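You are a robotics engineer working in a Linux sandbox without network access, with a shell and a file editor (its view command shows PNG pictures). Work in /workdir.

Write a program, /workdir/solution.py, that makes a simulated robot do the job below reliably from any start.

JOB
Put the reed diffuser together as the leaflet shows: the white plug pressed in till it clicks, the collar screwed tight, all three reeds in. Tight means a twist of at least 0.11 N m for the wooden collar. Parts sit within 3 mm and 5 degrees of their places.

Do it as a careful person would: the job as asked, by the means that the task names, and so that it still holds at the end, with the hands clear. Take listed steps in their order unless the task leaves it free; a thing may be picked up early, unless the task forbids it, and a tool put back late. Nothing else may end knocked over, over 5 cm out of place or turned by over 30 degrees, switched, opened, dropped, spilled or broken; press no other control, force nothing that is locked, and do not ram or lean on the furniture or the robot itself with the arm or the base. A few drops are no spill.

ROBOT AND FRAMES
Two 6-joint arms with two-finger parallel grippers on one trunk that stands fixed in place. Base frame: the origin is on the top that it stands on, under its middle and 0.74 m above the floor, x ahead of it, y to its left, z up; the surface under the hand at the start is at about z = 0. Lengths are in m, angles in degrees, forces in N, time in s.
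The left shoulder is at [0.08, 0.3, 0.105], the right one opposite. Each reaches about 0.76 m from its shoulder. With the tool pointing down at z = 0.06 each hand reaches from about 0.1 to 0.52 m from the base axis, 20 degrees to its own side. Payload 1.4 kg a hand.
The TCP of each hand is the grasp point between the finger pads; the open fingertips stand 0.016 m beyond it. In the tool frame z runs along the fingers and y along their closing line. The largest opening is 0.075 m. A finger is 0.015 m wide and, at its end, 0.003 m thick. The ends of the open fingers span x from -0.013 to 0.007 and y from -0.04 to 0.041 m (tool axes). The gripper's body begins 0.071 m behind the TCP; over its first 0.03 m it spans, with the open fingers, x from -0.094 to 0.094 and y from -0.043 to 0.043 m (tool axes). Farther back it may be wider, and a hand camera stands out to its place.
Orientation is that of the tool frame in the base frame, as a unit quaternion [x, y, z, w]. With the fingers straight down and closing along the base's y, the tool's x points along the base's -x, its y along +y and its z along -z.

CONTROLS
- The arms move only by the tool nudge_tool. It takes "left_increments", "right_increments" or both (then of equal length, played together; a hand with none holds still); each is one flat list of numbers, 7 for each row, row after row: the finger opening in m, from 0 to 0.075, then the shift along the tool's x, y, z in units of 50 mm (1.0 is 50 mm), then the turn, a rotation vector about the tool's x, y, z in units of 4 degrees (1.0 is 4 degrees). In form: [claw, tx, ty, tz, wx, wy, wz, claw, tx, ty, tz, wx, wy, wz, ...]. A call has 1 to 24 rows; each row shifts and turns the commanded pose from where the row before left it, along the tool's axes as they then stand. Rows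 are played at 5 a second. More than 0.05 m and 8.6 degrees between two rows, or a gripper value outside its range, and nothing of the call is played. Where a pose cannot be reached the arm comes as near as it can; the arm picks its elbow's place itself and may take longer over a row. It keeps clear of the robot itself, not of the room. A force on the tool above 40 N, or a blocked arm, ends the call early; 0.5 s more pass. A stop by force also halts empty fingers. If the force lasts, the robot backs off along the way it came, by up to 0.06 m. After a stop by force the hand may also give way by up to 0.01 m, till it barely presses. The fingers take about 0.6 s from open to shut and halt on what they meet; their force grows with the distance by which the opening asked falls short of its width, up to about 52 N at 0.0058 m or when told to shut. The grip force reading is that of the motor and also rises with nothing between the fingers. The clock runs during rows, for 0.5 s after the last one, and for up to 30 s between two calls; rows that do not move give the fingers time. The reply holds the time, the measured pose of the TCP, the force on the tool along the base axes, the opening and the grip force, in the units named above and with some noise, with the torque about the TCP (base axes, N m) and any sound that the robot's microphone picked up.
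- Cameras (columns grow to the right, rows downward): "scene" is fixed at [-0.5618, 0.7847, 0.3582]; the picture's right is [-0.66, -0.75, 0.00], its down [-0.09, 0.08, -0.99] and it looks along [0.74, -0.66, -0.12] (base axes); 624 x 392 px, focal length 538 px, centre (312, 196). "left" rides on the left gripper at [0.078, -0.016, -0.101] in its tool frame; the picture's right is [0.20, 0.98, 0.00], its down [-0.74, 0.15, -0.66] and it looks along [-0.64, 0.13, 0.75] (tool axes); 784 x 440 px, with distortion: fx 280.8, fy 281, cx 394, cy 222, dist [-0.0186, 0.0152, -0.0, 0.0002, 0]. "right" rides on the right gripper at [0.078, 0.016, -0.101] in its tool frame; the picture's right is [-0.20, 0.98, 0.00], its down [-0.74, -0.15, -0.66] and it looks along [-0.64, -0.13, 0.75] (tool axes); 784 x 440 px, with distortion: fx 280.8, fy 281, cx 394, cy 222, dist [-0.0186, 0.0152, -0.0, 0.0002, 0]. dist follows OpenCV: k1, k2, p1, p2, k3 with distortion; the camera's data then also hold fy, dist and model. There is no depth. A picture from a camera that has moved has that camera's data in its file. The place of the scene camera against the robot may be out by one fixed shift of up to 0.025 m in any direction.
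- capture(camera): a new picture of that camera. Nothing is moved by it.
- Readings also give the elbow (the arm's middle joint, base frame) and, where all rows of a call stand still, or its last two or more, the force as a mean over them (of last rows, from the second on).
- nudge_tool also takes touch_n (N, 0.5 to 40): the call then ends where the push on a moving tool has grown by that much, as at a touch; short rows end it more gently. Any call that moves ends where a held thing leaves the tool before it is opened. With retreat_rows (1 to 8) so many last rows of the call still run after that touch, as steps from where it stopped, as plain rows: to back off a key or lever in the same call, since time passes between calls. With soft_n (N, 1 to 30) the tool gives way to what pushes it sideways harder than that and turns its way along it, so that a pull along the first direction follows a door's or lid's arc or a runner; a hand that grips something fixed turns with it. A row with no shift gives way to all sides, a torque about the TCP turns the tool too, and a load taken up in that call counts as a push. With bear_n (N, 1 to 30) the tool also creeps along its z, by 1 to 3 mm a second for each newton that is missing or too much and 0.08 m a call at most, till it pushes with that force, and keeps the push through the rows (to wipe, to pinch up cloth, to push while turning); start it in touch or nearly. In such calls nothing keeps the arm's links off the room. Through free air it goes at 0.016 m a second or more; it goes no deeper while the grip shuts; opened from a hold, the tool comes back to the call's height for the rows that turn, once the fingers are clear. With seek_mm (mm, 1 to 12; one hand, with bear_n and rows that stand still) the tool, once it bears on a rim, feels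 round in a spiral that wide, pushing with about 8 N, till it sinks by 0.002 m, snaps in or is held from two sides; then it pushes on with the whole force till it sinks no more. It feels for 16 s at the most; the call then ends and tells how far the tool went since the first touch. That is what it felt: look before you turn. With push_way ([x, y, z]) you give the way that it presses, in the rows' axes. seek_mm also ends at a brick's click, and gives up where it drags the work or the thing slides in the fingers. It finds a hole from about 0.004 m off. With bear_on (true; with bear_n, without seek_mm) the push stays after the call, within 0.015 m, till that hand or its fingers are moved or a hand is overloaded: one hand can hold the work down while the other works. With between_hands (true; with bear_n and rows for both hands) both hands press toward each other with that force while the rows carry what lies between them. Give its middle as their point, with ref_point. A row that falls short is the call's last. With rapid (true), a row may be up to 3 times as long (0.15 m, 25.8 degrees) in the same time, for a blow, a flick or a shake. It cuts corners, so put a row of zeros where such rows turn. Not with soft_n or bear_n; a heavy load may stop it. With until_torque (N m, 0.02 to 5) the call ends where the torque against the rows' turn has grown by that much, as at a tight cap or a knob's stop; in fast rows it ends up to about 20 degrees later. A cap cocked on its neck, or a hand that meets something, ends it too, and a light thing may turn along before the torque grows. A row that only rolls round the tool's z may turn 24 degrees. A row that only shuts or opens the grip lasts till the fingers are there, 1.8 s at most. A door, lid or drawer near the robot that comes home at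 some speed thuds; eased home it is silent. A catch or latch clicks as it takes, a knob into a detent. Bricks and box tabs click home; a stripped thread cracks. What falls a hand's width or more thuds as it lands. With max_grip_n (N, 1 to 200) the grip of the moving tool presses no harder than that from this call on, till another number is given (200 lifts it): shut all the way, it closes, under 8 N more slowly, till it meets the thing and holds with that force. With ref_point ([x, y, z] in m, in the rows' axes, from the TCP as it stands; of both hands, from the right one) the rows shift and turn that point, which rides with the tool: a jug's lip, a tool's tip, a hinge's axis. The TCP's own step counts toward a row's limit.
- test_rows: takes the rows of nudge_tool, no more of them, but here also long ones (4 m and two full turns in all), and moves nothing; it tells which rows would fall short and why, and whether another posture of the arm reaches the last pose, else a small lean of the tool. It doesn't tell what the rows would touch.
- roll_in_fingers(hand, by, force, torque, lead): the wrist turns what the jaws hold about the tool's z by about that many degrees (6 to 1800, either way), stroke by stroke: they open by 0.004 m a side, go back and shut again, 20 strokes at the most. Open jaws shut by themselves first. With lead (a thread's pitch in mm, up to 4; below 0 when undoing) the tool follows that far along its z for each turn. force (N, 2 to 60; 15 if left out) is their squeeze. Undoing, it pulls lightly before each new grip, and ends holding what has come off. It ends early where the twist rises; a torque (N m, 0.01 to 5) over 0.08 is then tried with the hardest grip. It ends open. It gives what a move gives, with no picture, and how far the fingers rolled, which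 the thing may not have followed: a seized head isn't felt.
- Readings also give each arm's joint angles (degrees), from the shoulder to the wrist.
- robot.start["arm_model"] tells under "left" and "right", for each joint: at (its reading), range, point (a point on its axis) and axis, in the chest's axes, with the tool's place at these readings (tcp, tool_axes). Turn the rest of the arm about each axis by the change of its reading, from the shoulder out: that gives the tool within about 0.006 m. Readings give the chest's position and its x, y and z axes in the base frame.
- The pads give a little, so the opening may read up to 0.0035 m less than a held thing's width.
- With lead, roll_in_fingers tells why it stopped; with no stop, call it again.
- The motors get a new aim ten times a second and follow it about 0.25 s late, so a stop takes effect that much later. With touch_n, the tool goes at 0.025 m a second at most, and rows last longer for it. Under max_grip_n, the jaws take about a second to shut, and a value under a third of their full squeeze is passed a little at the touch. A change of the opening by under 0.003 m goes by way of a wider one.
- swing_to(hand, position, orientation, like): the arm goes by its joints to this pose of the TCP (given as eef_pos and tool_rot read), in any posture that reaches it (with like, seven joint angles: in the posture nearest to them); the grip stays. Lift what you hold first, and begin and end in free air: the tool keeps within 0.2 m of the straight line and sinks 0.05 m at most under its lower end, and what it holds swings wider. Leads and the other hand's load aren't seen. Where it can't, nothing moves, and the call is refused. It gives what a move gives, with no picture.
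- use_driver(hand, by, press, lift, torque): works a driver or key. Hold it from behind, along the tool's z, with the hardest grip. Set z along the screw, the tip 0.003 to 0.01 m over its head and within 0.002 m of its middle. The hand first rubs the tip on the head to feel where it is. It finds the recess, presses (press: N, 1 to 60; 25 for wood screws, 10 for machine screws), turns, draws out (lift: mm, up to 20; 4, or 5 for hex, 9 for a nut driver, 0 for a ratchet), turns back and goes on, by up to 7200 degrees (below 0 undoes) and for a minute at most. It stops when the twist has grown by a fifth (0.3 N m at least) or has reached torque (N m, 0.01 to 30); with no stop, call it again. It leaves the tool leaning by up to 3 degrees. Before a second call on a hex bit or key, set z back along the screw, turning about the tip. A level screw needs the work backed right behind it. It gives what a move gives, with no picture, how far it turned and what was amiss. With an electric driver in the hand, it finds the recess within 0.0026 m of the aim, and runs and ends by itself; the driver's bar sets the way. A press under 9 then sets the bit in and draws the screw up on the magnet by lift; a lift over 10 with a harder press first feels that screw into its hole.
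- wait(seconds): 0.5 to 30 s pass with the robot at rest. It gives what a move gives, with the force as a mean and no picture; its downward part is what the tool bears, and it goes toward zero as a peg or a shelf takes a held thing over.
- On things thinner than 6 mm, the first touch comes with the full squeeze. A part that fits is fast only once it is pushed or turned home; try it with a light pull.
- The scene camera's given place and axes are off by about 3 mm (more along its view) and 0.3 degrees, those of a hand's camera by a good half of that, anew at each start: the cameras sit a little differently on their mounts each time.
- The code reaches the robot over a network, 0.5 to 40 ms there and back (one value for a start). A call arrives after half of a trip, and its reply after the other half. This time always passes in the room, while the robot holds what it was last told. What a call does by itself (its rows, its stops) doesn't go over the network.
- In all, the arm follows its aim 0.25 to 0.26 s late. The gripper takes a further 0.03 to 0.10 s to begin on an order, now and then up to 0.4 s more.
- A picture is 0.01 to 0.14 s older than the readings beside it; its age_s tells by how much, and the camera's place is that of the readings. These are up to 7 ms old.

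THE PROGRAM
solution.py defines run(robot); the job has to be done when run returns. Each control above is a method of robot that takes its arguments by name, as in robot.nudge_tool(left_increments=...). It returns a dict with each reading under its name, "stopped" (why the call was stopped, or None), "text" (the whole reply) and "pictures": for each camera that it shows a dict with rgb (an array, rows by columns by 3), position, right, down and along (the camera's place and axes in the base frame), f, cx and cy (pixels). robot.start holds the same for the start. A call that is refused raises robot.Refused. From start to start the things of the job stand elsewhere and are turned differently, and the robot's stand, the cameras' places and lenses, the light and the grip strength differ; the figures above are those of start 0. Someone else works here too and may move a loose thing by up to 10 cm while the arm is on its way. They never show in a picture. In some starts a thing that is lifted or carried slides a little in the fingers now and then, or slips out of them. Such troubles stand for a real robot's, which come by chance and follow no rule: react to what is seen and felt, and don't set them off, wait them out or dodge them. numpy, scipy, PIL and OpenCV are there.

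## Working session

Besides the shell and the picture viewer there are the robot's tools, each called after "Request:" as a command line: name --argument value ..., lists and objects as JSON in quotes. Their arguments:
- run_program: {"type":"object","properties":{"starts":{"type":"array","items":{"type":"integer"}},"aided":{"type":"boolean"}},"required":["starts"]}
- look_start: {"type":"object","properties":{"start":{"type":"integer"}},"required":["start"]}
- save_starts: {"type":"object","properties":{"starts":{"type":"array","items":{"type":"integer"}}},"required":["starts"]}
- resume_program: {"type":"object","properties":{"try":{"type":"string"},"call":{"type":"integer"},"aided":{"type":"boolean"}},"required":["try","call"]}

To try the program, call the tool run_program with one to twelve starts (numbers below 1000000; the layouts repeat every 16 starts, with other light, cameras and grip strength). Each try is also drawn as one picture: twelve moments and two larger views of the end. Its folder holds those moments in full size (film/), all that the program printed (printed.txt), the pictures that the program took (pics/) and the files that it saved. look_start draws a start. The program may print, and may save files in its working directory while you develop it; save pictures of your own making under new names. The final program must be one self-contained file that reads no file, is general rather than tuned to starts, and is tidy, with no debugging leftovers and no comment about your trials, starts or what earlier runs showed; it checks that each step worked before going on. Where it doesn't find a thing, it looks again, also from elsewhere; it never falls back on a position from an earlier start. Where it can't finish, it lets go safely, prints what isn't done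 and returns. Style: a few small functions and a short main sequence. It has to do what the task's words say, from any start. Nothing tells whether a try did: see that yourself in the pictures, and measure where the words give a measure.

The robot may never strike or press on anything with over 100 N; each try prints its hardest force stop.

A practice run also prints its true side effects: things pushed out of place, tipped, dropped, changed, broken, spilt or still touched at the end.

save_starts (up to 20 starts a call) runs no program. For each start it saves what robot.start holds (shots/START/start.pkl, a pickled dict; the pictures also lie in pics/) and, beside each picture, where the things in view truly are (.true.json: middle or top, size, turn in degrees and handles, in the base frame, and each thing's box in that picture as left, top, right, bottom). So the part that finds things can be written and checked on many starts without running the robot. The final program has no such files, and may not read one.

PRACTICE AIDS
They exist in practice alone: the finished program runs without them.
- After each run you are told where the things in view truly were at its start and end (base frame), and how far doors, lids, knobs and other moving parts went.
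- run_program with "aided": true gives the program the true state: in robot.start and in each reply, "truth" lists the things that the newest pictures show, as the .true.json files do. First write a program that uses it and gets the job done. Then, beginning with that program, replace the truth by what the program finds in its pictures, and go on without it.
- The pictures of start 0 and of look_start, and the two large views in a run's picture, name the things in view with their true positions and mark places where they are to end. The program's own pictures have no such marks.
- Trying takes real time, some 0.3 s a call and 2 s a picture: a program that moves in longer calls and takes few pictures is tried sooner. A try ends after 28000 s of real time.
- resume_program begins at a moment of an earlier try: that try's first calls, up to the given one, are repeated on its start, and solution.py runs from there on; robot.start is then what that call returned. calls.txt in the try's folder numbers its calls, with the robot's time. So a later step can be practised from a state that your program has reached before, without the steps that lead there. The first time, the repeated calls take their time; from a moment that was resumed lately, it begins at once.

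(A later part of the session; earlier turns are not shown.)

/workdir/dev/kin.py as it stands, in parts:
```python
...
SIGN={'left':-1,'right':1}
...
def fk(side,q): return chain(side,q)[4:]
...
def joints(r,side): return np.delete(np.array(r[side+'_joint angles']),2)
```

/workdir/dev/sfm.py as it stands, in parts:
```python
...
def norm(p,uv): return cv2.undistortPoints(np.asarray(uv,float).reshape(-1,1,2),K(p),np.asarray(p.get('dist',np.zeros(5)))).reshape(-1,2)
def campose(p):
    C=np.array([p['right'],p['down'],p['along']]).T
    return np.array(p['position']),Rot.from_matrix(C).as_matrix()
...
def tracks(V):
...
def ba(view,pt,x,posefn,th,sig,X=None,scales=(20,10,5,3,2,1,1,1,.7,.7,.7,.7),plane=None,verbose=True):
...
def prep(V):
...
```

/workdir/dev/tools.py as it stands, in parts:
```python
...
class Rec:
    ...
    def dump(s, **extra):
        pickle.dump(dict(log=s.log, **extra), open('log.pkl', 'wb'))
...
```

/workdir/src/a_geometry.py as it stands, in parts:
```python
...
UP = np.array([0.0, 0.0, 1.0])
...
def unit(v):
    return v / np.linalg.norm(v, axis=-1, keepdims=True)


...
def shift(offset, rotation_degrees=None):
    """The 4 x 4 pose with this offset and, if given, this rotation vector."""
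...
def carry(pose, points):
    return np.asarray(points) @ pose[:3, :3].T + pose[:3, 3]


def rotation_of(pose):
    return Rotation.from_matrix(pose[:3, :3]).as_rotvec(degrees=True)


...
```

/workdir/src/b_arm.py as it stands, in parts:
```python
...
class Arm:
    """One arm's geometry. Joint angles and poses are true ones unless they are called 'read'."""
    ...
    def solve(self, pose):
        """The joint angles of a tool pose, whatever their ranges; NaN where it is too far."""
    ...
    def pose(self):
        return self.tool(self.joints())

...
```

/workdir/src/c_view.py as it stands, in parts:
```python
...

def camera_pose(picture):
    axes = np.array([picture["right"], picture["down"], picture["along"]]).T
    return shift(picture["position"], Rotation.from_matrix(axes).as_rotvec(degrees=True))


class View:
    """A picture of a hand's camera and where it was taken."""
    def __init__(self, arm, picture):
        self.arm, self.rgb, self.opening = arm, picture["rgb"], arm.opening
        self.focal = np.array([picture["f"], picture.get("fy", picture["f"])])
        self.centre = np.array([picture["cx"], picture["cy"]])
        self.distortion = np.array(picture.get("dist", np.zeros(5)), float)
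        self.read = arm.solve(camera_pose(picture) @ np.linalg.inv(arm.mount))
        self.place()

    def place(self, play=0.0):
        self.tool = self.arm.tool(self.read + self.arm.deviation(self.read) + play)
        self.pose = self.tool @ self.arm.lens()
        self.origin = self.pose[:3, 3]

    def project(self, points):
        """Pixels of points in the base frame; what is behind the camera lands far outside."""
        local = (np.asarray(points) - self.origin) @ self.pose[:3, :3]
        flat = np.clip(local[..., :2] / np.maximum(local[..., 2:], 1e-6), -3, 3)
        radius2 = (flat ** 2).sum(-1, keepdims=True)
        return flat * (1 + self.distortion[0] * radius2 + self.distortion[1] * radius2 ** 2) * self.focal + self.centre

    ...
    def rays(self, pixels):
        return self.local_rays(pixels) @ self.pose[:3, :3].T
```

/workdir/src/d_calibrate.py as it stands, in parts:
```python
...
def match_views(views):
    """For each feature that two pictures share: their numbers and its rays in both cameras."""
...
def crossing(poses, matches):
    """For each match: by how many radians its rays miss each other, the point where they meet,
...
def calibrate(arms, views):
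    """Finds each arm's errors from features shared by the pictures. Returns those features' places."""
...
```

```bash
cd /workdir; cat > dev/off.py <<'EOF'
import glob, json, sys
for f in sorted(glob.glob('/workdir/src/[a-y]_*.py')): exec(compile(open(f).read(), f, 'exec'))
import pickle, time
np.set_printoptions(precision=4, suppress=True, linewidth=170)
def load(run, cache=None):
    d = pickle.load(open(f'/workdir/runs/{run}/log.pkl', 'rb')); log = d['log']
    class R: start = pickle.load(open(f'/workdir/dev/cache_{cache}.pkl', 'rb'))[0] if cache is not None else log[0][2]
    arms = [Arm(R, s) for s in ('left', 'right')]
    for a, e in zip(arms, d['errors']): a.error = e
    views = []; truth = {}
    for i, (name, kw, r) in enumerate(log):
        for a in arms:
            if name == 'nudge_tool' and a.side + '_increments' in kw: a.opening = kw[a.side + '_increments'][-7]
        if r.get('truth'):
            truth = dict(truth); truth.update({t['name']: t for t in r['truth']}); rs = [t for t in r['truth'] if t['name'] == 'diffuser reed']
            if len(rs) == 3: truth['reeds'] = rs
        if name == 'capture' and kw['camera'] != 'scene':
            v = View(arms[kw['camera'] == 'right'], r['pictures'][kw['camera']]); v.truth = truth; v.index = i; views.append(v)
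    return arms, views, d
def zoom(view, point, span, size=380, curves=(), gamma=1.0):
    """A virtual upright camera aimed at the point."""
    point = np.array(point, float); z = unit(point - view.origin); x = np.cross(z, UP) if abs(z[2]) < .985 else -view.pose[:3, 0]; x = unit(x - z * (x @ z)); y = np.cross(z, x)
    g = (np.arange(size) - size / 2 + .5) / size * span
    uv = view.project(point + g[None, :, None] * x + g[:, None, None] * y).astype(np.float32)
    im = cv2.remap(view.rgb, uv[..., 0], uv[..., 1], cv2.INTER_CUBIC); im = (255 * (im / 255.) ** gamma).astype(np.uint8)
    for c in curves:
        d = np.asarray(c) - view.origin; d = d * (np.linalg.norm(point - view.origin) / (d @ z))[:, None]
        for p in np.c_[d @ x, d @ y] / span * size + size / 2 - .5: cv2.circle(im, tuple((p * 16).astype(int).tolist()), 10, (0, 255, 0), -1, cv2.LINE_AA, 4)
    return im
def sheet(tiles, cols, path='/tmp/a.png'):
    tiles = list(tiles) + [np.zeros_like(tiles[0])] * (-len(tiles) % cols)
    cv2.imwrite(path, np.vstack([np.hstack(tiles[i:i + cols]) for i in range(0, len(tiles), cols)])[..., ::-1])
def ring(c, r, n=24): a = np.arange(n) * 2 * np.pi / n; return np.array(c) + r * np.c_[np.cos(a), np.sin(a), 0 * a]
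EOF
cat > /tmp/t.py <<'EOF'
exec(open('/workdir/dev/off.py').read())
arms,views,d=load('004_start9'); T=views[-1].truth; tiles=[]
for k,(n,top,r,span,zc) in enumerate((('neck plug',.02,.015,.05,.012),('wooden collar',.029,.0215,.065,.018),('diffuser bottle',.1,.016,.12,.075))):
    for v in views[16+5*k:21+5*k]:
        c=T[n]['centre']; tiles.append(zoom(v,[*c[:2],zc],span,curves=[ring([*c[:2],top],r,12)],gamma=0.6 if k==1 else 1))
sheet(tiles,5); print([a.error for a in arms])
EOF
python3 /tmp/t.py
```

```text
[array([-0.7996, -0.1326,  0.0197, -0.8007,  1.669 ,  2.4055,  0.0531,  0.0401,  0.4336,  0.7375, -0.0019,  0.001 ,  0.0017,  0.0291, -0.0502, -0.078 ]), array([ 2.0125,  0.1753, -0.8474, -3.3202,  1.3191, -4.43  ,  0.0493,  0.0409,  0.3226,  0.9503, -0.0004, -0.0014, -0.0006,  0.0043, -0.0128,  0.0003])]
```

View /tmp/a.png

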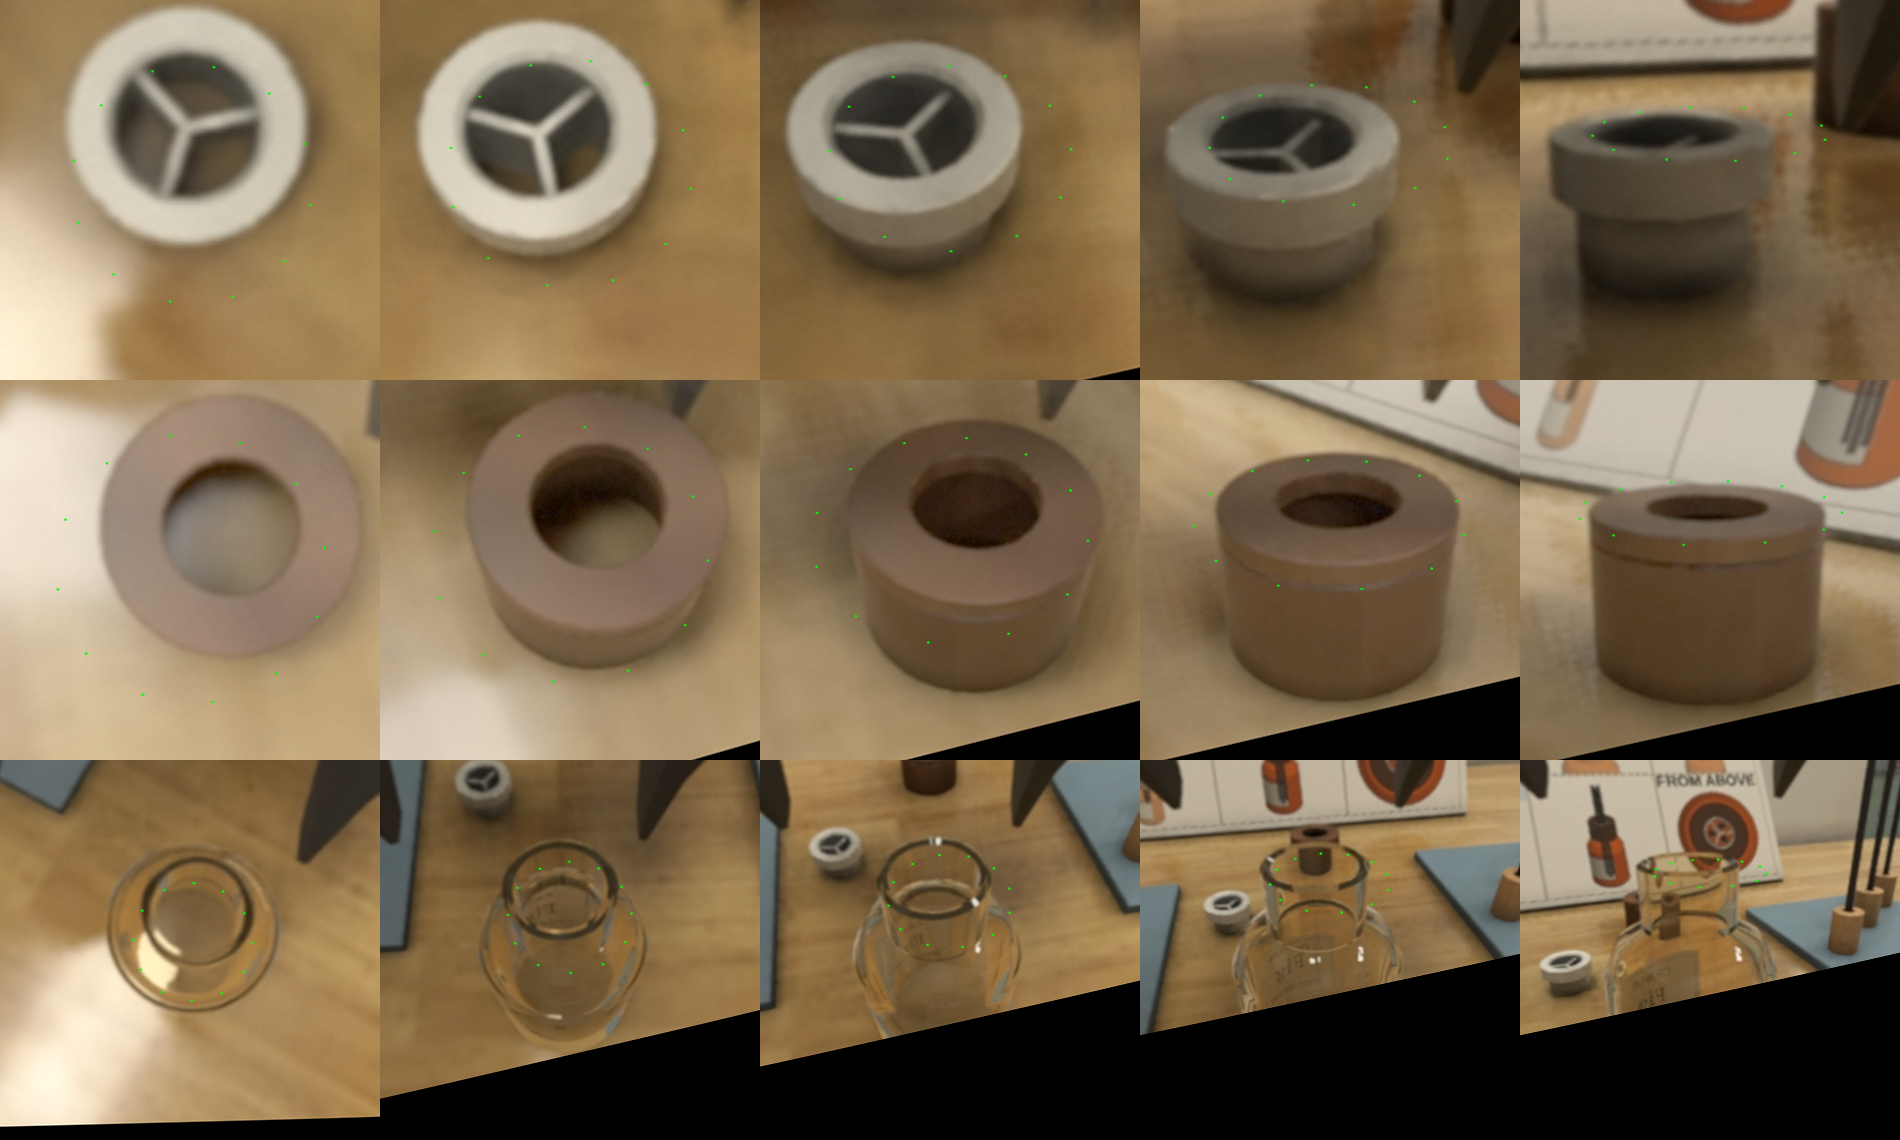

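```bash
cd /workdir; cat > /tmp/t.py <<'EOF'
exec(open('/workdir/dev/off.py').read())
def plugpos(views,T):
    c=np.array([*T['neck plug']['centre'][:2],.02]); O=[];D=[]
    for v in views:
        uv=v.project(c); 
        if not(20<uv[0]<764 and 20<uv[1]<420): continue
        hsv=cv2.cvtColor(v.rgb,cv2.COLOR_RGB2HSV); m=((hsv[...,1]<65)&(hsv[...,2]>130)).astype(np.uint8)
        n,lab,st,cen=cv2.connectedComponentsWithStats(m); s=281/np.linalg.norm(c-v.origin)
        for k in range(1,n):
            if np.linalg.norm(cen[k]-uv)<s*.02 and .00015<st[k,4]/s/s<.0009:
                pts=cv2.convexHull(np.argwhere(lab==k)[:,::-1].astype(np.int32)); M=cv2.moments(pts); d=v.rays([[M['m10']/M['m00'],M['m01']/M['m00']]])[0]
                print(v.arm.side[0],((v.origin+d*(.02-v.origin[2])/d[2]-c)*1000).round(1)[:2],end='; ')
    print()
arms,views,d=load('004_start9'); T=views[-1].truth
plugpos(views,T)
for vs in (views[:16],views):
    pts=calibrate(arms,vs); print(len(pts),[a.error for a in arms])
    m=match_views(vs); miss,P,_=crossing(np.array([v.pose for v in vs]),m); cross=np.array([vs[a].arm is not vs[b].arm for a,b in zip(m[0],m[1])])
    for c in (cross,~cross): print(c.sum(),np.percentile(abs(miss[c])*281,[25,50,75]))
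    for v in views: v.place()
    plugpos(views,T)
log=pickle.load(open('/workdir/runs/003_start0/log.pkl','rb'))
class R: start=pickle.load(open('/workdir/shots/0/start.pkl','rb'))
arms=[Arm(R,s) for s in('left','right')]
views=[View(arms[c=='right'],r['pictures'][c]) for _,c,r,w in log][::2]; calibrate(arms,views)
plugpos(views,{'neck plug':{'centre':[.427,-.069]}})
EOF
python3 /tmp/t.py
```

```text
l [5.6 4.3]; l [5.6 3.3]; l [6.3 8.8]; l [6.1 5.9]; l [5.9 5.5]; l [5.  6.6]; r [4.3 3.7]; r [4.7 4.9]; r [ 8.3 -1.6]; r [6.  1.3]; r [-1.2  4.3]; r [ 3.2 -0.7]; l [4.7 4.8]; l [3.5 4.6]; l [3.  5.6]; l [4.1 0.9]; l [6.  1.1]; l [5.7 0.2]; l [ 4.9 -1.6]; l [ 3.5 -3.9]; l [3.  4.4]; l [1.8 4.5]; l [1.2 6.2]; 
2470 [array([-0.7599, -0.1083,  0.322 , -1.0605,  1.7257,  2.4484,  0.0554,  0.0401,  0.4268,  0.7321, -0.0015,  0.0007,  0.0016,  0.0035, -0.0405, -0.0637]), array([ 2.0134,  0.0261, -0.3663, -3.6492,  1.3621, -4.3794,  0.0463,  0.0405,  0.3404,  0.9211, -0.0005, -0.0011, -0.001 ,  0.0431, -0.0183, -0.0125])]
1859 [ 0.184   0.753  65.0689]
2587 [ 0.1188  0.3651 18.3595]
l [5.1 4.2]; l [5.2 2.9]; l [ 6.4 10.6]; l [6.1 6.6]; l [6.3 5.9]; l [3.9 7.4]; r [3.9 3.1]; r [4.4 4.2]; r [ 8.5 -3.9]; r [6.2 0.2]; r [-1.4  1.4]; r [ 2.2 -2.5]; l [3.7 4.5]; l [1.9 4.3]; l [0.6 5.5]; l [4.2 0.1]; l [ 6.3 -0.6]; l [ 6.4 -2.6]; l [ 5.2 -6. ]; l [  3.  -10.8]; l [0.6 4.2]; l [-1.2  4.3]; l [-2.6  6.3]; 
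5607 [array([-0.732 , -0.0211, -0.2109, -0.6344,  1.6515,  2.4909,  0.0441,  0.0426,  0.4835,  0.8432, -0.0023,  0.0006,  0.0025,  0.0311, -0.0274, -0.0458]), array([ 2.0414,  0.188 , -0.7469, -3.3512,  1.3319, -4.3136,  0.0417,  0.0405,  0.3105,  0.9034, -0.0005, -0.0013, -0.001 , -0.0265,  0.008 ,  0.0164])]
4276 [  0.2439   7.687  103.1245]
7723 [ 0.1518  0.6748 62.2307]
l [5.3 3.8]; l [5.3 2.9]; l [6.  8.2]; l [5.8 5.7]; l [5.1 5.2]; l [4.2 6.1]; r [4.1 3.3]; r [4.5 4.3]; r [ 8.  -0.4]; r [5.2 1. ]; r [-1.5  5.7]; r [ 2.4 -1.2]; l [5.2 4. ]; l [4.  3.6]; l [3.8 4.5]; l [4.6 0.3]; l [6.5 0.6]; l [6.1 0.1]; l [ 5.4 -1.3]; l [ 4.2 -2.7]; l [3.2 3.4]; l [2.3 3.5]; l [1.9 5.1]; 
l [-4.9 11. ]; l [-5.2  9.6]; l [-4.3 10. ]; l [-4.9  6.6]; l [-5.7  5.6]; l [-6.   7.7]; r [-5.8  6.6]; r [-6.   2.1]; r [-5.3  5.2]; r [-5.2  6.3]; r [-7.8  4.6]; r [-5.5  4.2]; r [-5.5  4.2]; 
```

```bash
cd /workdir; cat > /tmp/t.py <<'EOF'
import sys; sys.path.insert(0,'/workdir/dev')
from sfm import *
import kin
kin.FORE,kin.CRANK,kin.WRIST=.2525,13.82,.074; kin.TOOL=np.array([.0441,0,.1666])
def load2(run):
    log=pickle.load(open(f'/workdir/runs/{run}/log.pkl','rb'))['log']; V=[]
    for i,(n,kw,r) in enumerate(log):
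        if n=='capture':
            c=kw['camera']; p=r['pictures'][c]; pos,C=campose(p); w=log[i-1][2]
            V.append(dict(side=c,pic=p,pos=pos,C=C,q=joints(w,c),w=w))
    return V
for V,key in ((load('003_start0'),0),(load2('004_start9'),9)):
    try: view,pt,x,_,X,e=pickle.load(open(f'/tmp/ba{key}.pkl','rb'))
    except FileNotFoundError:
        view,pt,x=tracks(V); P0=np.array([v['pos'] for v in V]); C0=np.array([v['C'] for v in V])
        def free(th):
            t=th.reshape(-1,6); return P0+t[:,:3],Rot.from_rotvec(t[:,3:]).as_matrix()@C0
        th,X,e,cov,S=ba(view,pt,x,free,np.zeros(len(V)*6),np.tile([.01]*3+[.06]*3,len(V))); pickle.dump((view,pt,x,th,X,e),open(f'/tmp/ba{key}.pkl','wb'))
    M=prep(V)
    ok=e<1.5; cnt=np.bincount(pt[ok],minlength=len(X)); ok&=cnt[pt]>=3
    view,x=view[ok],x[ok]; u,pt=np.unique(pt[ok],return_inverse=True); X=X[u]
    def model(th):
        P,C=[],[]
        for i,v in enumerate(V):
            t=th[:24] if v['side']=='left' else th[24:48]
            dq=t[:6]+(t[6:12]+[0,.055,.04,.4,.8,0])*v['tau']+th[48+6*i:54+6*i]
            p,R=fk(v['side'],v['qc']+dq); m,Rc=M[v['side']]; b=np.array([.06,-.3*SIGN[v['side']],0]); B=Rot.from_rotvec(t[21:24],degrees=True).as_matrix()
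            p=B@(p-b)+b+t[18:21]; R=B@R
            P.append(p+R@(m+t[12:15])); C.append(R@Rot.from_rotvec(t[15:18],degrees=True).as_matrix()@Rc)
        return np.array(P),np.array(C)
    th=np.zeros(48+6*len(V)); X=None
    for bs in (1e-4,1):
        sig=np.r_[np.tile([3.]*6+[1e-6,.02,.02,.15,.25,1e-6]+[.002]*3+[.2]*3+[.01*bs]*3+[1*bs,1*bs,1e-6],2),[.07]*6*len(V)]
        th,X,e,cov,S=ba(view,pt,x,model,th,sig,X=X,scales=(20,10,5,2,1,1,.7,.7) if X is None else (1,.7,.7))
        if bs==1:
            near=(abs(X[:,2])<0.01)&(X[:,0]<0.46)&(X[:,0]>-0.1)&(abs(X[:,1])<0.5)
            th,X,e,cov,S=ba(view,pt,x,model,th,sig,X=X,scales=(3,2,1,.7,.7),plane=near*1.)
        k=np.array([[1]*6,[1]*6,[1000]*3+[1]*3,[1000]*3+[1]*3]*2)
        print(np.c_[th[:48].reshape(8,6)*k,np.sqrt(np.diag(cov))[:48].reshape(8,6)*k].round(2)); print('play',th[48:].reshape(-1,6).std(0),'chi2',((th/sig)**2).sum())
EOF
python3 /tmp/t.py
```

```text
median err 0.26 inl 0.954 n 6261
[[-0.27  0.09 -0.19  1.91  2.09  0.6   0.05  0.09  0.2   0.16  0.05  0.2 ]
 [ 0.   -0.   -0.    0.07  0.11  0.    0.    0.01  0.02  0.08  0.14  0.  ]
 [ 1.4   1.05 -3.44 -0.16 -0.12 -0.03  0.16  0.43  0.35  0.02  0.02  0.2 ]
 [-0.   -0.   -0.    0.    0.    0.    0.    0.    0.    0.    0.    0.  ]
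 [ 0.46  0.35 -0.26  0.01 -1.29 -1.41  0.05  0.09  0.2   0.15  0.05  0.2 ]
 [ 0.   -0.    0.   -0.05 -0.05  0.    0.    0.01  0.02  0.08  0.14  0.  ]
 [-0.33  1.05 -1.01  0.15  0.09 -0.03  0.16  0.42  0.32  0.02  0.03  0.2 ]
 [-0.    0.    0.    0.   -0.    0.    0.    0.    0.    0.    0.    0.  ]]
play [0.0841 0.0361 0.036  0.0259 0.051  0.044 ] chi2 141.61062162901757
median err 0.257 inl 0.952 n 6261
median err 0.263 inl 0.952 n 6261
[[-0.11  0.02 -0.66  2.35  2.29  0.64  0.34  0.1   0.24  0.2   0.06  0.2 ]
 [ 0.   -0.01  0.   -0.08  0.08  0.    0.    0.01  0.02  0.08  0.14  0.  ]
 [ 1.08  1.14 -3.73 -0.13 -0.12 -0.03  0.18  0.43  0.35  0.02  0.02  0.2 ]
 [-0.6  -0.68 -4.84 -0.11 -0.46  0.    4.9   4.96  0.87  0.07  0.07  0.  ]
 [ 0.36  0.32  0.15 -0.12 -1.35 -1.44  0.34  0.1   0.22  0.17  0.06  0.2 ]
 [ 0.   -0.   -0.   -0.03  0.08  0.    0.    0.01  0.02  0.08  0.14  0.  ]
 [-0.53  0.99 -0.92  0.15  0.07 -0.03  0.18  0.42  0.34  0.02  0.03  0.2 ]
 [ 0.62  1.15 -1.98  0.03 -0.98  0.    4.85  4.96  0.71  0.06  0.07  0.  ]]
play [0.0811 0.0309 0.0247 0.0198 0.0401 0.0335] chi2 111.38716091165873
median err 0.306 inl 0.827 n 2279
median err 0.274 inl 0.951 n 1880
[[-0.72  0.09 -0.34 -0.62  1.61  2.4   0.08  0.1   0.16  0.1   0.05  0.2 ]
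 [ 0.   -0.02  0.    0.14  0.18  0.    0.    0.01  0.02  0.08  0.12  0.  ]
 [-1.87  0.87  2.72  0.04 -0.02 -0.02  0.26  0.45  0.34  0.03  0.03  0.2 ]
 [ 0.   -0.   -0.   -0.   -0.    0.    0.    0.    0.    0.    0.    0.  ]
 [ 1.95  0.15 -0.96 -3.11  1.28 -4.31  0.09  0.15  0.28  0.22  0.08  0.21]
 [ 0.   -0.01  0.   -0.11  0.28  0.    0.    0.02  0.02  0.12  0.19  0.  ]
 [-0.68 -1.36 -0.9  -0.05  0.04  0.01  0.42  0.47  0.72  0.05  0.05  0.2 ]
 [-0.    0.    0.    0.    0.    0.    0.    0.    0.    0.    0.    0.  ]]
play [0.0705 0.0364 0.0335 0.0374 0.0605 0.0543] chi2 110.96786536251703
median err 0.267 inl 0.95 n 1880
median err 0.274 inl 0.944 n 1880
[[-0.57  0.26 -0.24 -0.65  1.58  2.48  0.46  0.12  0.19  0.11  0.05  0.2 ]
 [ 0.   -0.02  0.    0.11  0.27  0.    0.    0.01  0.02  0.08  0.13  0.  ]
 [-1.68  0.69  2.55  0.07  0.01 -0.02  0.29  0.45  0.34  0.03  0.04  0.2 ]
 [ 1.76 -0.12 -0.42  0.2  -0.76  0.    6.31  5.94  0.8   0.1   0.13  0.  ]
 [ 1.88 -0.07 -0.89 -3.19  1.5  -4.41  0.47  0.18  0.31  0.25  0.1   0.22]
 [ 0.   -0.    0.   -0.04  0.15  0.    0.    0.02  0.02  0.12  0.19  0.  ]
 [-0.91 -1.64 -0.15 -0.   -0.01  0.01  0.41  0.47  0.74  0.05  0.05  0.2 ]
 [-1.73  0.46 -1.82  0.4  -0.09  0.    6.08  5.95  1.29  0.12  0.14  0.  ]]
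play [0.0688 0.0285 0.0241 0.0278 0.0542 0.0471] chi2 88.62308563759495
```

```bash
cd /workdir; cat > /tmp/t.py <<'EOF'
exec(open('/workdir/dev/off.py').read())
arms,views,d=load('004_start9')
FINGER=np.array([[-0.003,0,0.016],[0.003,0,0.016],[0,0.003,0.016],[0.006,0.0,0.008],[0.007,0,-0.061],[0.007,0.027,-0.061],[0.007,0.027,-0.071],[-0.045,0,-0.061],[-0.012,0,0.0]])
tiles=[]
for v in (views[1],views[9]):
    im=cv2.resize((255*(v.rgb/255.)**.5).astype(np.uint8),None,fx=2,fy=2,interpolation=cv2.INTER_CUBIC)
    for s in (1,-1):
        for k,p in enumerate(v.project(carry(v.tool,(FINGER+[0,.0375,0])*[1,s,1]))):
            p=tuple((p*2+.5).astype(int).tolist()); cv2.circle(im,p,3,(0,255,0),-1); cv2.putText(im,str(k),p,0,.6,(255,0,0),2)
    tiles.append(im[260:,250:1350])
sheet(tiles,1)
EOF
python3 /tmp/t.py
```

```text
(no output)
```

View /tmp/a.png

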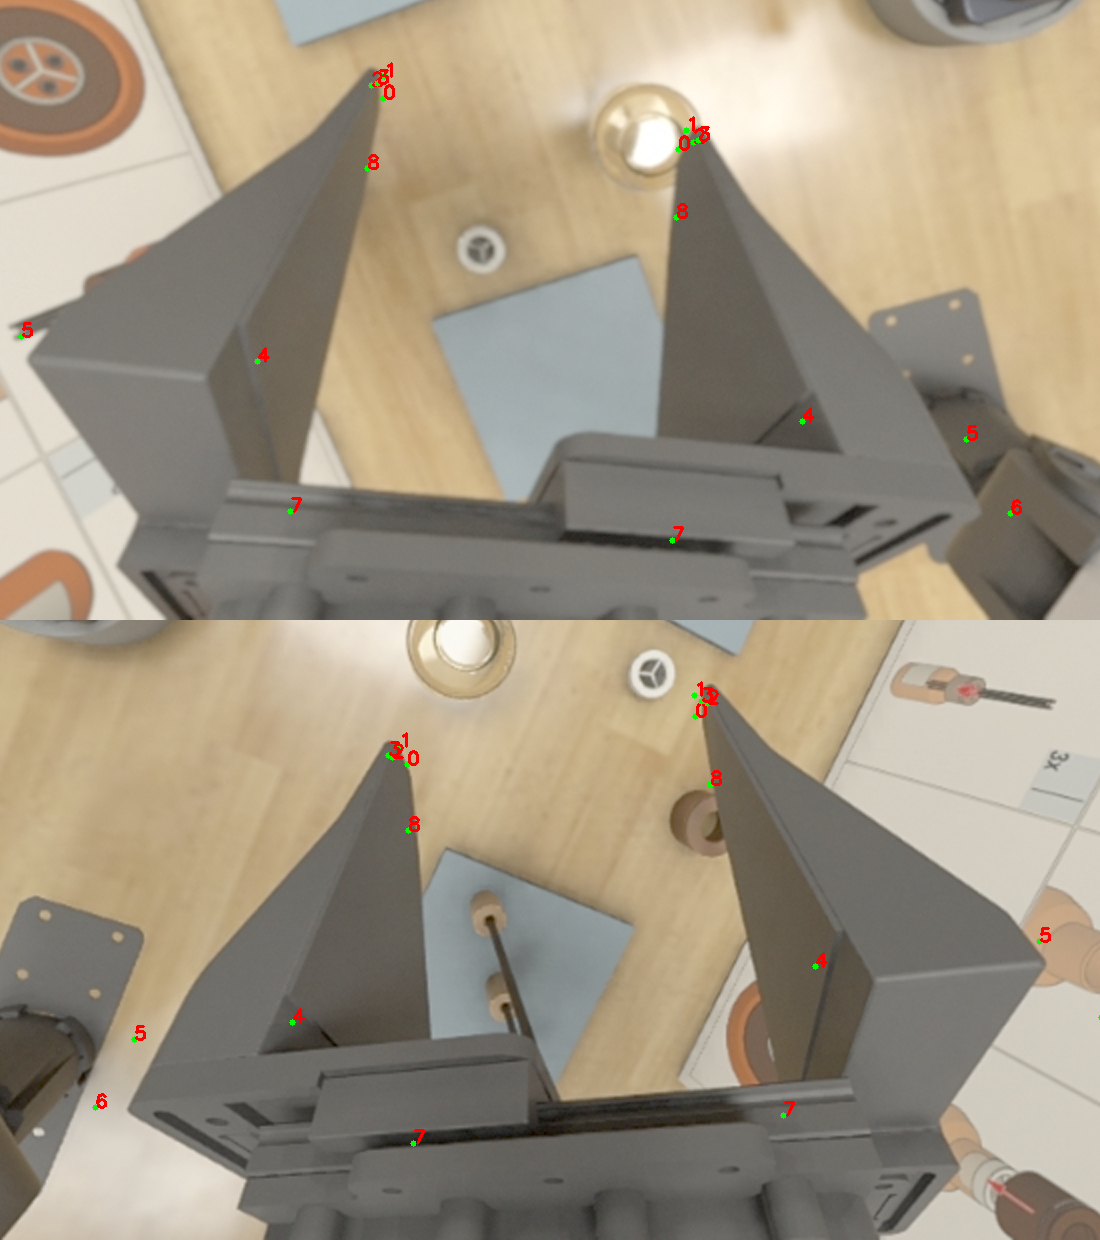

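```bash
cd /workdir; cat >> src/c_view.py <<'EOF'
    def colours(self, pixels):
        """The colours at these pixels, interpolated, on a scale where shade matters little."""
        return sample(self.tones, pixels)

    def shows(self, points):
        """Which of these points lie in the picture and not behind the own gripper."""
        return sample(self.free, self.project(points)) > 0.99

    def mask_gripper(self):
        free = np.ones(self.rgb.shape[:2], np.float32)
        finger = FINGER_CORNERS + [0, self.opening / 2, 0]
        for corners in (finger, finger * [1, -1, 1], BODY_CORNERS):
            outline = cv2.convexHull(self.project(carry(self.tool, corners)).astype(np.int32))
            cv2.fillConvexPoly(free, outline, 0)
        return cv2.erode(free, np.ones((7, 7)), borderValue=0)


def sample(image, pixels):
    grid = np.asarray(pixels, np.float32).reshape(-1, 2)
    padded = np.resize(grid, (len(grid) // 1024 + 1, 1024, 2)) if len(grid) else np.zeros((1, 1, 2), np.float32)
    values = cv2.remap(image, padded, None, cv2.INTER_LINEAR)
    return values.reshape(-1, *image.shape[2:])[:len(grid)].reshape(np.shape(pixels)[:-1] + image.shape[2:])

EOF
python3 - <<'EOF'
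s=open('/workdir/src/c_view.py').read()
s=s.replace('''        self.place()

    def place''','''        self.place()
        self.tones = np.sqrt(self.rgb.astype(np.float32) / 255)
        self.free = self.mask_gripper()

    def place''')
s=s.replace('''def camera_pose(picture):''','''FINGER_CORNERS = np.array([[-0.003, 0, 0.016], [0.004, 0, 0.016], [0.004, 0.003, 0.016], [-0.012, 0, 0], [-0.045, 0, -0.061],
                           [0.007, 0, -0.061], [0.007, 0.028, -0.061], [0.007, 0.028, -0.075], [-0.045, 0, -0.075]])
BODY_CORNERS = np.array(list(itertools.product((-0.06, -0.003), (-0.06, 0.06), (-0.1, -0.063))))


def camera_pose(picture):''')
open('/workdir/src/c_view.py','w').write(s)
EOF
cat > src/f_fit.py <<'EOF'

# ---------------------------------------------------------------- fitting round parts to pictures

class Shape:
    """A round part as tubes (inner radius, outer radius, bottom, top), with z from the middle of its top face."""

    def __init__(self, tubes, circles):
        self.tubes, self.circles = np.array(tubes) / 1000, np.array(circles) / 1000
        self.radius, self.height = self.tubes[:, 1].max(), -self.tubes[:, 2].min()

    def edges(self, eye):
        """The points of its edges that can be seen from a place in its own frame, and their directions."""
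        angles = np.linspace(0, 2 * np.pi, 48, endpoint=False)
        outward = np.c_[np.cos(angles), np.sin(angles), 0 * angles]
        points = [outward * radius + UP * z for radius, z in self.circles]
        tangents = [np.cross(UP, outward)] * len(self.circles)
        for _, radius, bottom, top in self.tubes:
            if np.hypot(*eye[:2]) > 2 * radius:
                heights = np.arange(bottom + 0.002, top - 0.001, 0.002)
                for angle in np.arctan2(eye[1], eye[0]) + np.array([1, -1]) * np.arccos(radius / np.hypot(*eye[:2])):
                    points.append(radius * np.array([np.cos(angle), np.sin(angle), 0]) + UP * heights[:, None])
                    tangents.append(np.tile(UP, (len(heights), 1)))
        points, tangents = np.vstack(points), np.vstack(tangents)
        seen = ~self.hides(points, eye)
        return points[seen], tangents[seen]

    def hides(self, points, eye):
        steps = points[:, None] + unit(eye - points)[:, None] * np.geomspace(0.0004, 0.05, 30)[:, None]
        radius, z = np.hypot(steps[..., 0], steps[..., 1])[..., None], steps[..., 2:]
        inner, outer, bottom, top = self.tubes.T
        return ((radius > inner) & (radius < outer - 1e-5) & (z > bottom) & (z < top)).any((1, 2))


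def edge_pixels(view, shape, pose):
    """The edge points in view: in the part's frame, in the picture, and their normals there."""
    points, tangents = shape.edges(carry(np.linalg.inv(pose), view.origin))
    shown = view.shows(carry(pose, points))
    points, tangents = points[shown], tangents[shown]
    pixels = view.project(carry(pose, points))
    along = unit(view.project(carry(pose, points + 1e-4 * tangents)) - pixels)
    return points, pixels, along[:, ::-1] * [1, -1]


def contrast(view, pixels, normals):
    """How much the colour changes across the normals."""
    return np.linalg.norm(view.colours(pixels + normals) - view.colours(pixels - normals), axis=-1)


def nearest_edges(view, pixels, normals, reach):
    """How far along each normal the best edge lies, and its contrast."""
    offsets = np.arange(-2 * reach, 2 * reach + 0.01, 0.25)
    probes = pixels[:, None] + normals[:, None] * offsets[:, None]
    strength = sum(contrast(view, probes + side * normals[:, None, ::-1] * [1, -1], normals[:, None]) for side in (-1, 0, 1)) / 3
    padded = np.pad(strength, ((0, 0), (1, 1)), constant_values=9)
    peaks = (strength >= padded[:, :-2]) & (strength >= padded[:, 2:])
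    best = (peaks * np.minimum(strength, 0.1 + strength / 4) * np.exp(-(offsets / reach) ** 2 / 2)).argmax(1)
    rows = np.arange(len(pixels))
    return offsets[best], strength[rows, best] * peaks[rows, best]


def fit_shape(views, shape, pose, spread=(0.004, 0.004, 0.004, 5, 5), reaches=(4, 3, 2, 1.5, 1, 1)):
    """Lays a part's edges onto those in the pictures. Spread is how well its shift (m) and lean (degrees) are known.
    Returns the pose and the share of its edges that were found."""
    spread, x = np.array(spread), np.zeros(5)

    def posed(x):
        return shift(pose[:3, 3] + (x * spread)[:3], [*(x * spread)[3:], 0]) @ shift(-pose[:3, 3]) @ pose

    def misses(x):
        return np.concatenate([((view.project(carry(posed(x), points)) - pixels) * normals).sum(1) - offsets
                               for view, points, pixels, normals, offsets, _ in seen])

    for reach in reaches:
        seen = [(view, *edge_pixels(view, shape, posed(x))) for view in views]
        seen = [(*s, *nearest_edges(s[0], s[2], s[3], reach)) for s in seen if len(s[1])]
        if not seen:
            return pose, 0.0
        strength = np.concatenate([s[5] for s in seen])
        for _ in range(3):
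            miss = misses(x)
            weight = np.minimum(strength / 0.1, 1) ** 2 / (1 + (miss / reach * 2) ** 2) / reach ** 2
            slopes = np.array([misses(x + step) - miss for step in np.eye(5) * 1e-3]).T / 1e-3
            x = x - np.linalg.solve(slopes.T * weight @ slopes + np.eye(5), slopes.T * weight @ miss + x)
    return posed(x), np.mean((abs(misses(x)) < 1) & (strength > 0.04))

EOF
cat >> dev/off.py <<'EOF'
def edges3d(view, shape, pose): return carry(pose, edge_pixels(view, shape, pose)[0])
EOF
cat > /tmp/t.py <<'EOF'
exec(open('/workdir/dev/off.py').read())
arms,views,d=load('004_start9'); T=views[-1].truth; tiles=[]
calibrate(arms,views)
PLUG=Shape([(9.5,15,-8,0),(9.5,12,-20,-8)],[(15,0),(9.8,0),(15,-8)])
COLLAR=Shape([(11,21.5,-4,0),(17.5,21.5,-29,-4)],[(21.5,0),(11,0),(21.5,-29)])
RIM=Shape([(16.9,17,-1,0)],[(17,0),(14,0)])
for k,(n,top,sh,span,zc) in enumerate((('neck plug',.02,PLUG,.05,.012),('wooden collar',.029,COLLAR,.065,.018),('diffuser bottle',.1,RIM,.07,.09))):
    vs=views[16+5*k:21+5*k]; c=np.array([*T[n]['centre'][:2],top])
    P,q=fit_shape(vs,sh,shift(c+[.005,.004,0]),reaches=(6,6,4,3,2,1,1)); print(n,(P[:3,3]-c)*1000,rotation_of(P),q)
    for v in vs:
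        Q,q=fit_shape([v],sh,P); print('   ',(Q[:3,3]-P[:3,3])*1000,rotation_of(Q).round(1),round(q,2))
        tiles.append(zoom(v,carry(P,[0,0,zc-top]),span,curves=[edges3d(v,sh,Q)],gamma=0.6 if k==1 else 1))
sheet(tiles,5)
EOF
python3 /tmp/t.py
```

```text
neck plug [ 5.9719  4.1687 -1.0672] [0.3062 0.1434 0.    ] 0.7059773828756059
    [-0.0353 -0.1049 -0.6316] [ 1.3 -2.2  0. ] 0.77
    [ 0.1751  0.0324 -0.4378] [ 0.1 -0.5  0. ] 0.71
    [ 0.2441  0.112  -0.3236] [ 0.2 -0.3  0. ] 0.72
    [-0.2741 -0.0164 -0.0181] [-0.6 -0.6  0. ] 0.71
    [ 1.0065  0.0282 -0.1699] [ 0.1  1.  -0. ] 0.77
wooden collar [ 8.2641  5.8722 -1.9594] [0.0614 0.8323 0.    ] 0.7090352220520674
    [ 0.0651 -0.4799  0.4894] [ 4.  -1.2  0. ] 0.9
    [ 0.0199  0.0692 -0.437 ] [0.3 0.3 0. ] 0.76
    [ 0.1294  0.7509 -0.9943] [0.3 0.3 0. ] 0.81
    [ 1.0478  1.3987 -0.7578] [-0.5  0.5 -0. ] 0.79
    [ 1.4654  1.2768 -0.3352] [-0.4  1.  -0. ] 0.94
diffuser bottle [6.8361 3.2154 0.701 ] [0.1327 1.4992 0.    ] 0.4354166666666667
    [-0.2368 -0.3936  0.4655] [3.8 3.8 0. ] 0.5
    [ 0.4505  0.1201 -0.9863] [ 0.1  3.1 -0. ] 0.46
    [ 1.6814 -0.153  -1.8031] [ 1.9 -0.2  0. ] 0.47
    [ 2.114   0.4501 -0.8057] [-2.3  2.6 -0. ] 0.51
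    [-2.7944  0.5922  1.4206] [2.3 3.  0. ] 0.6
```

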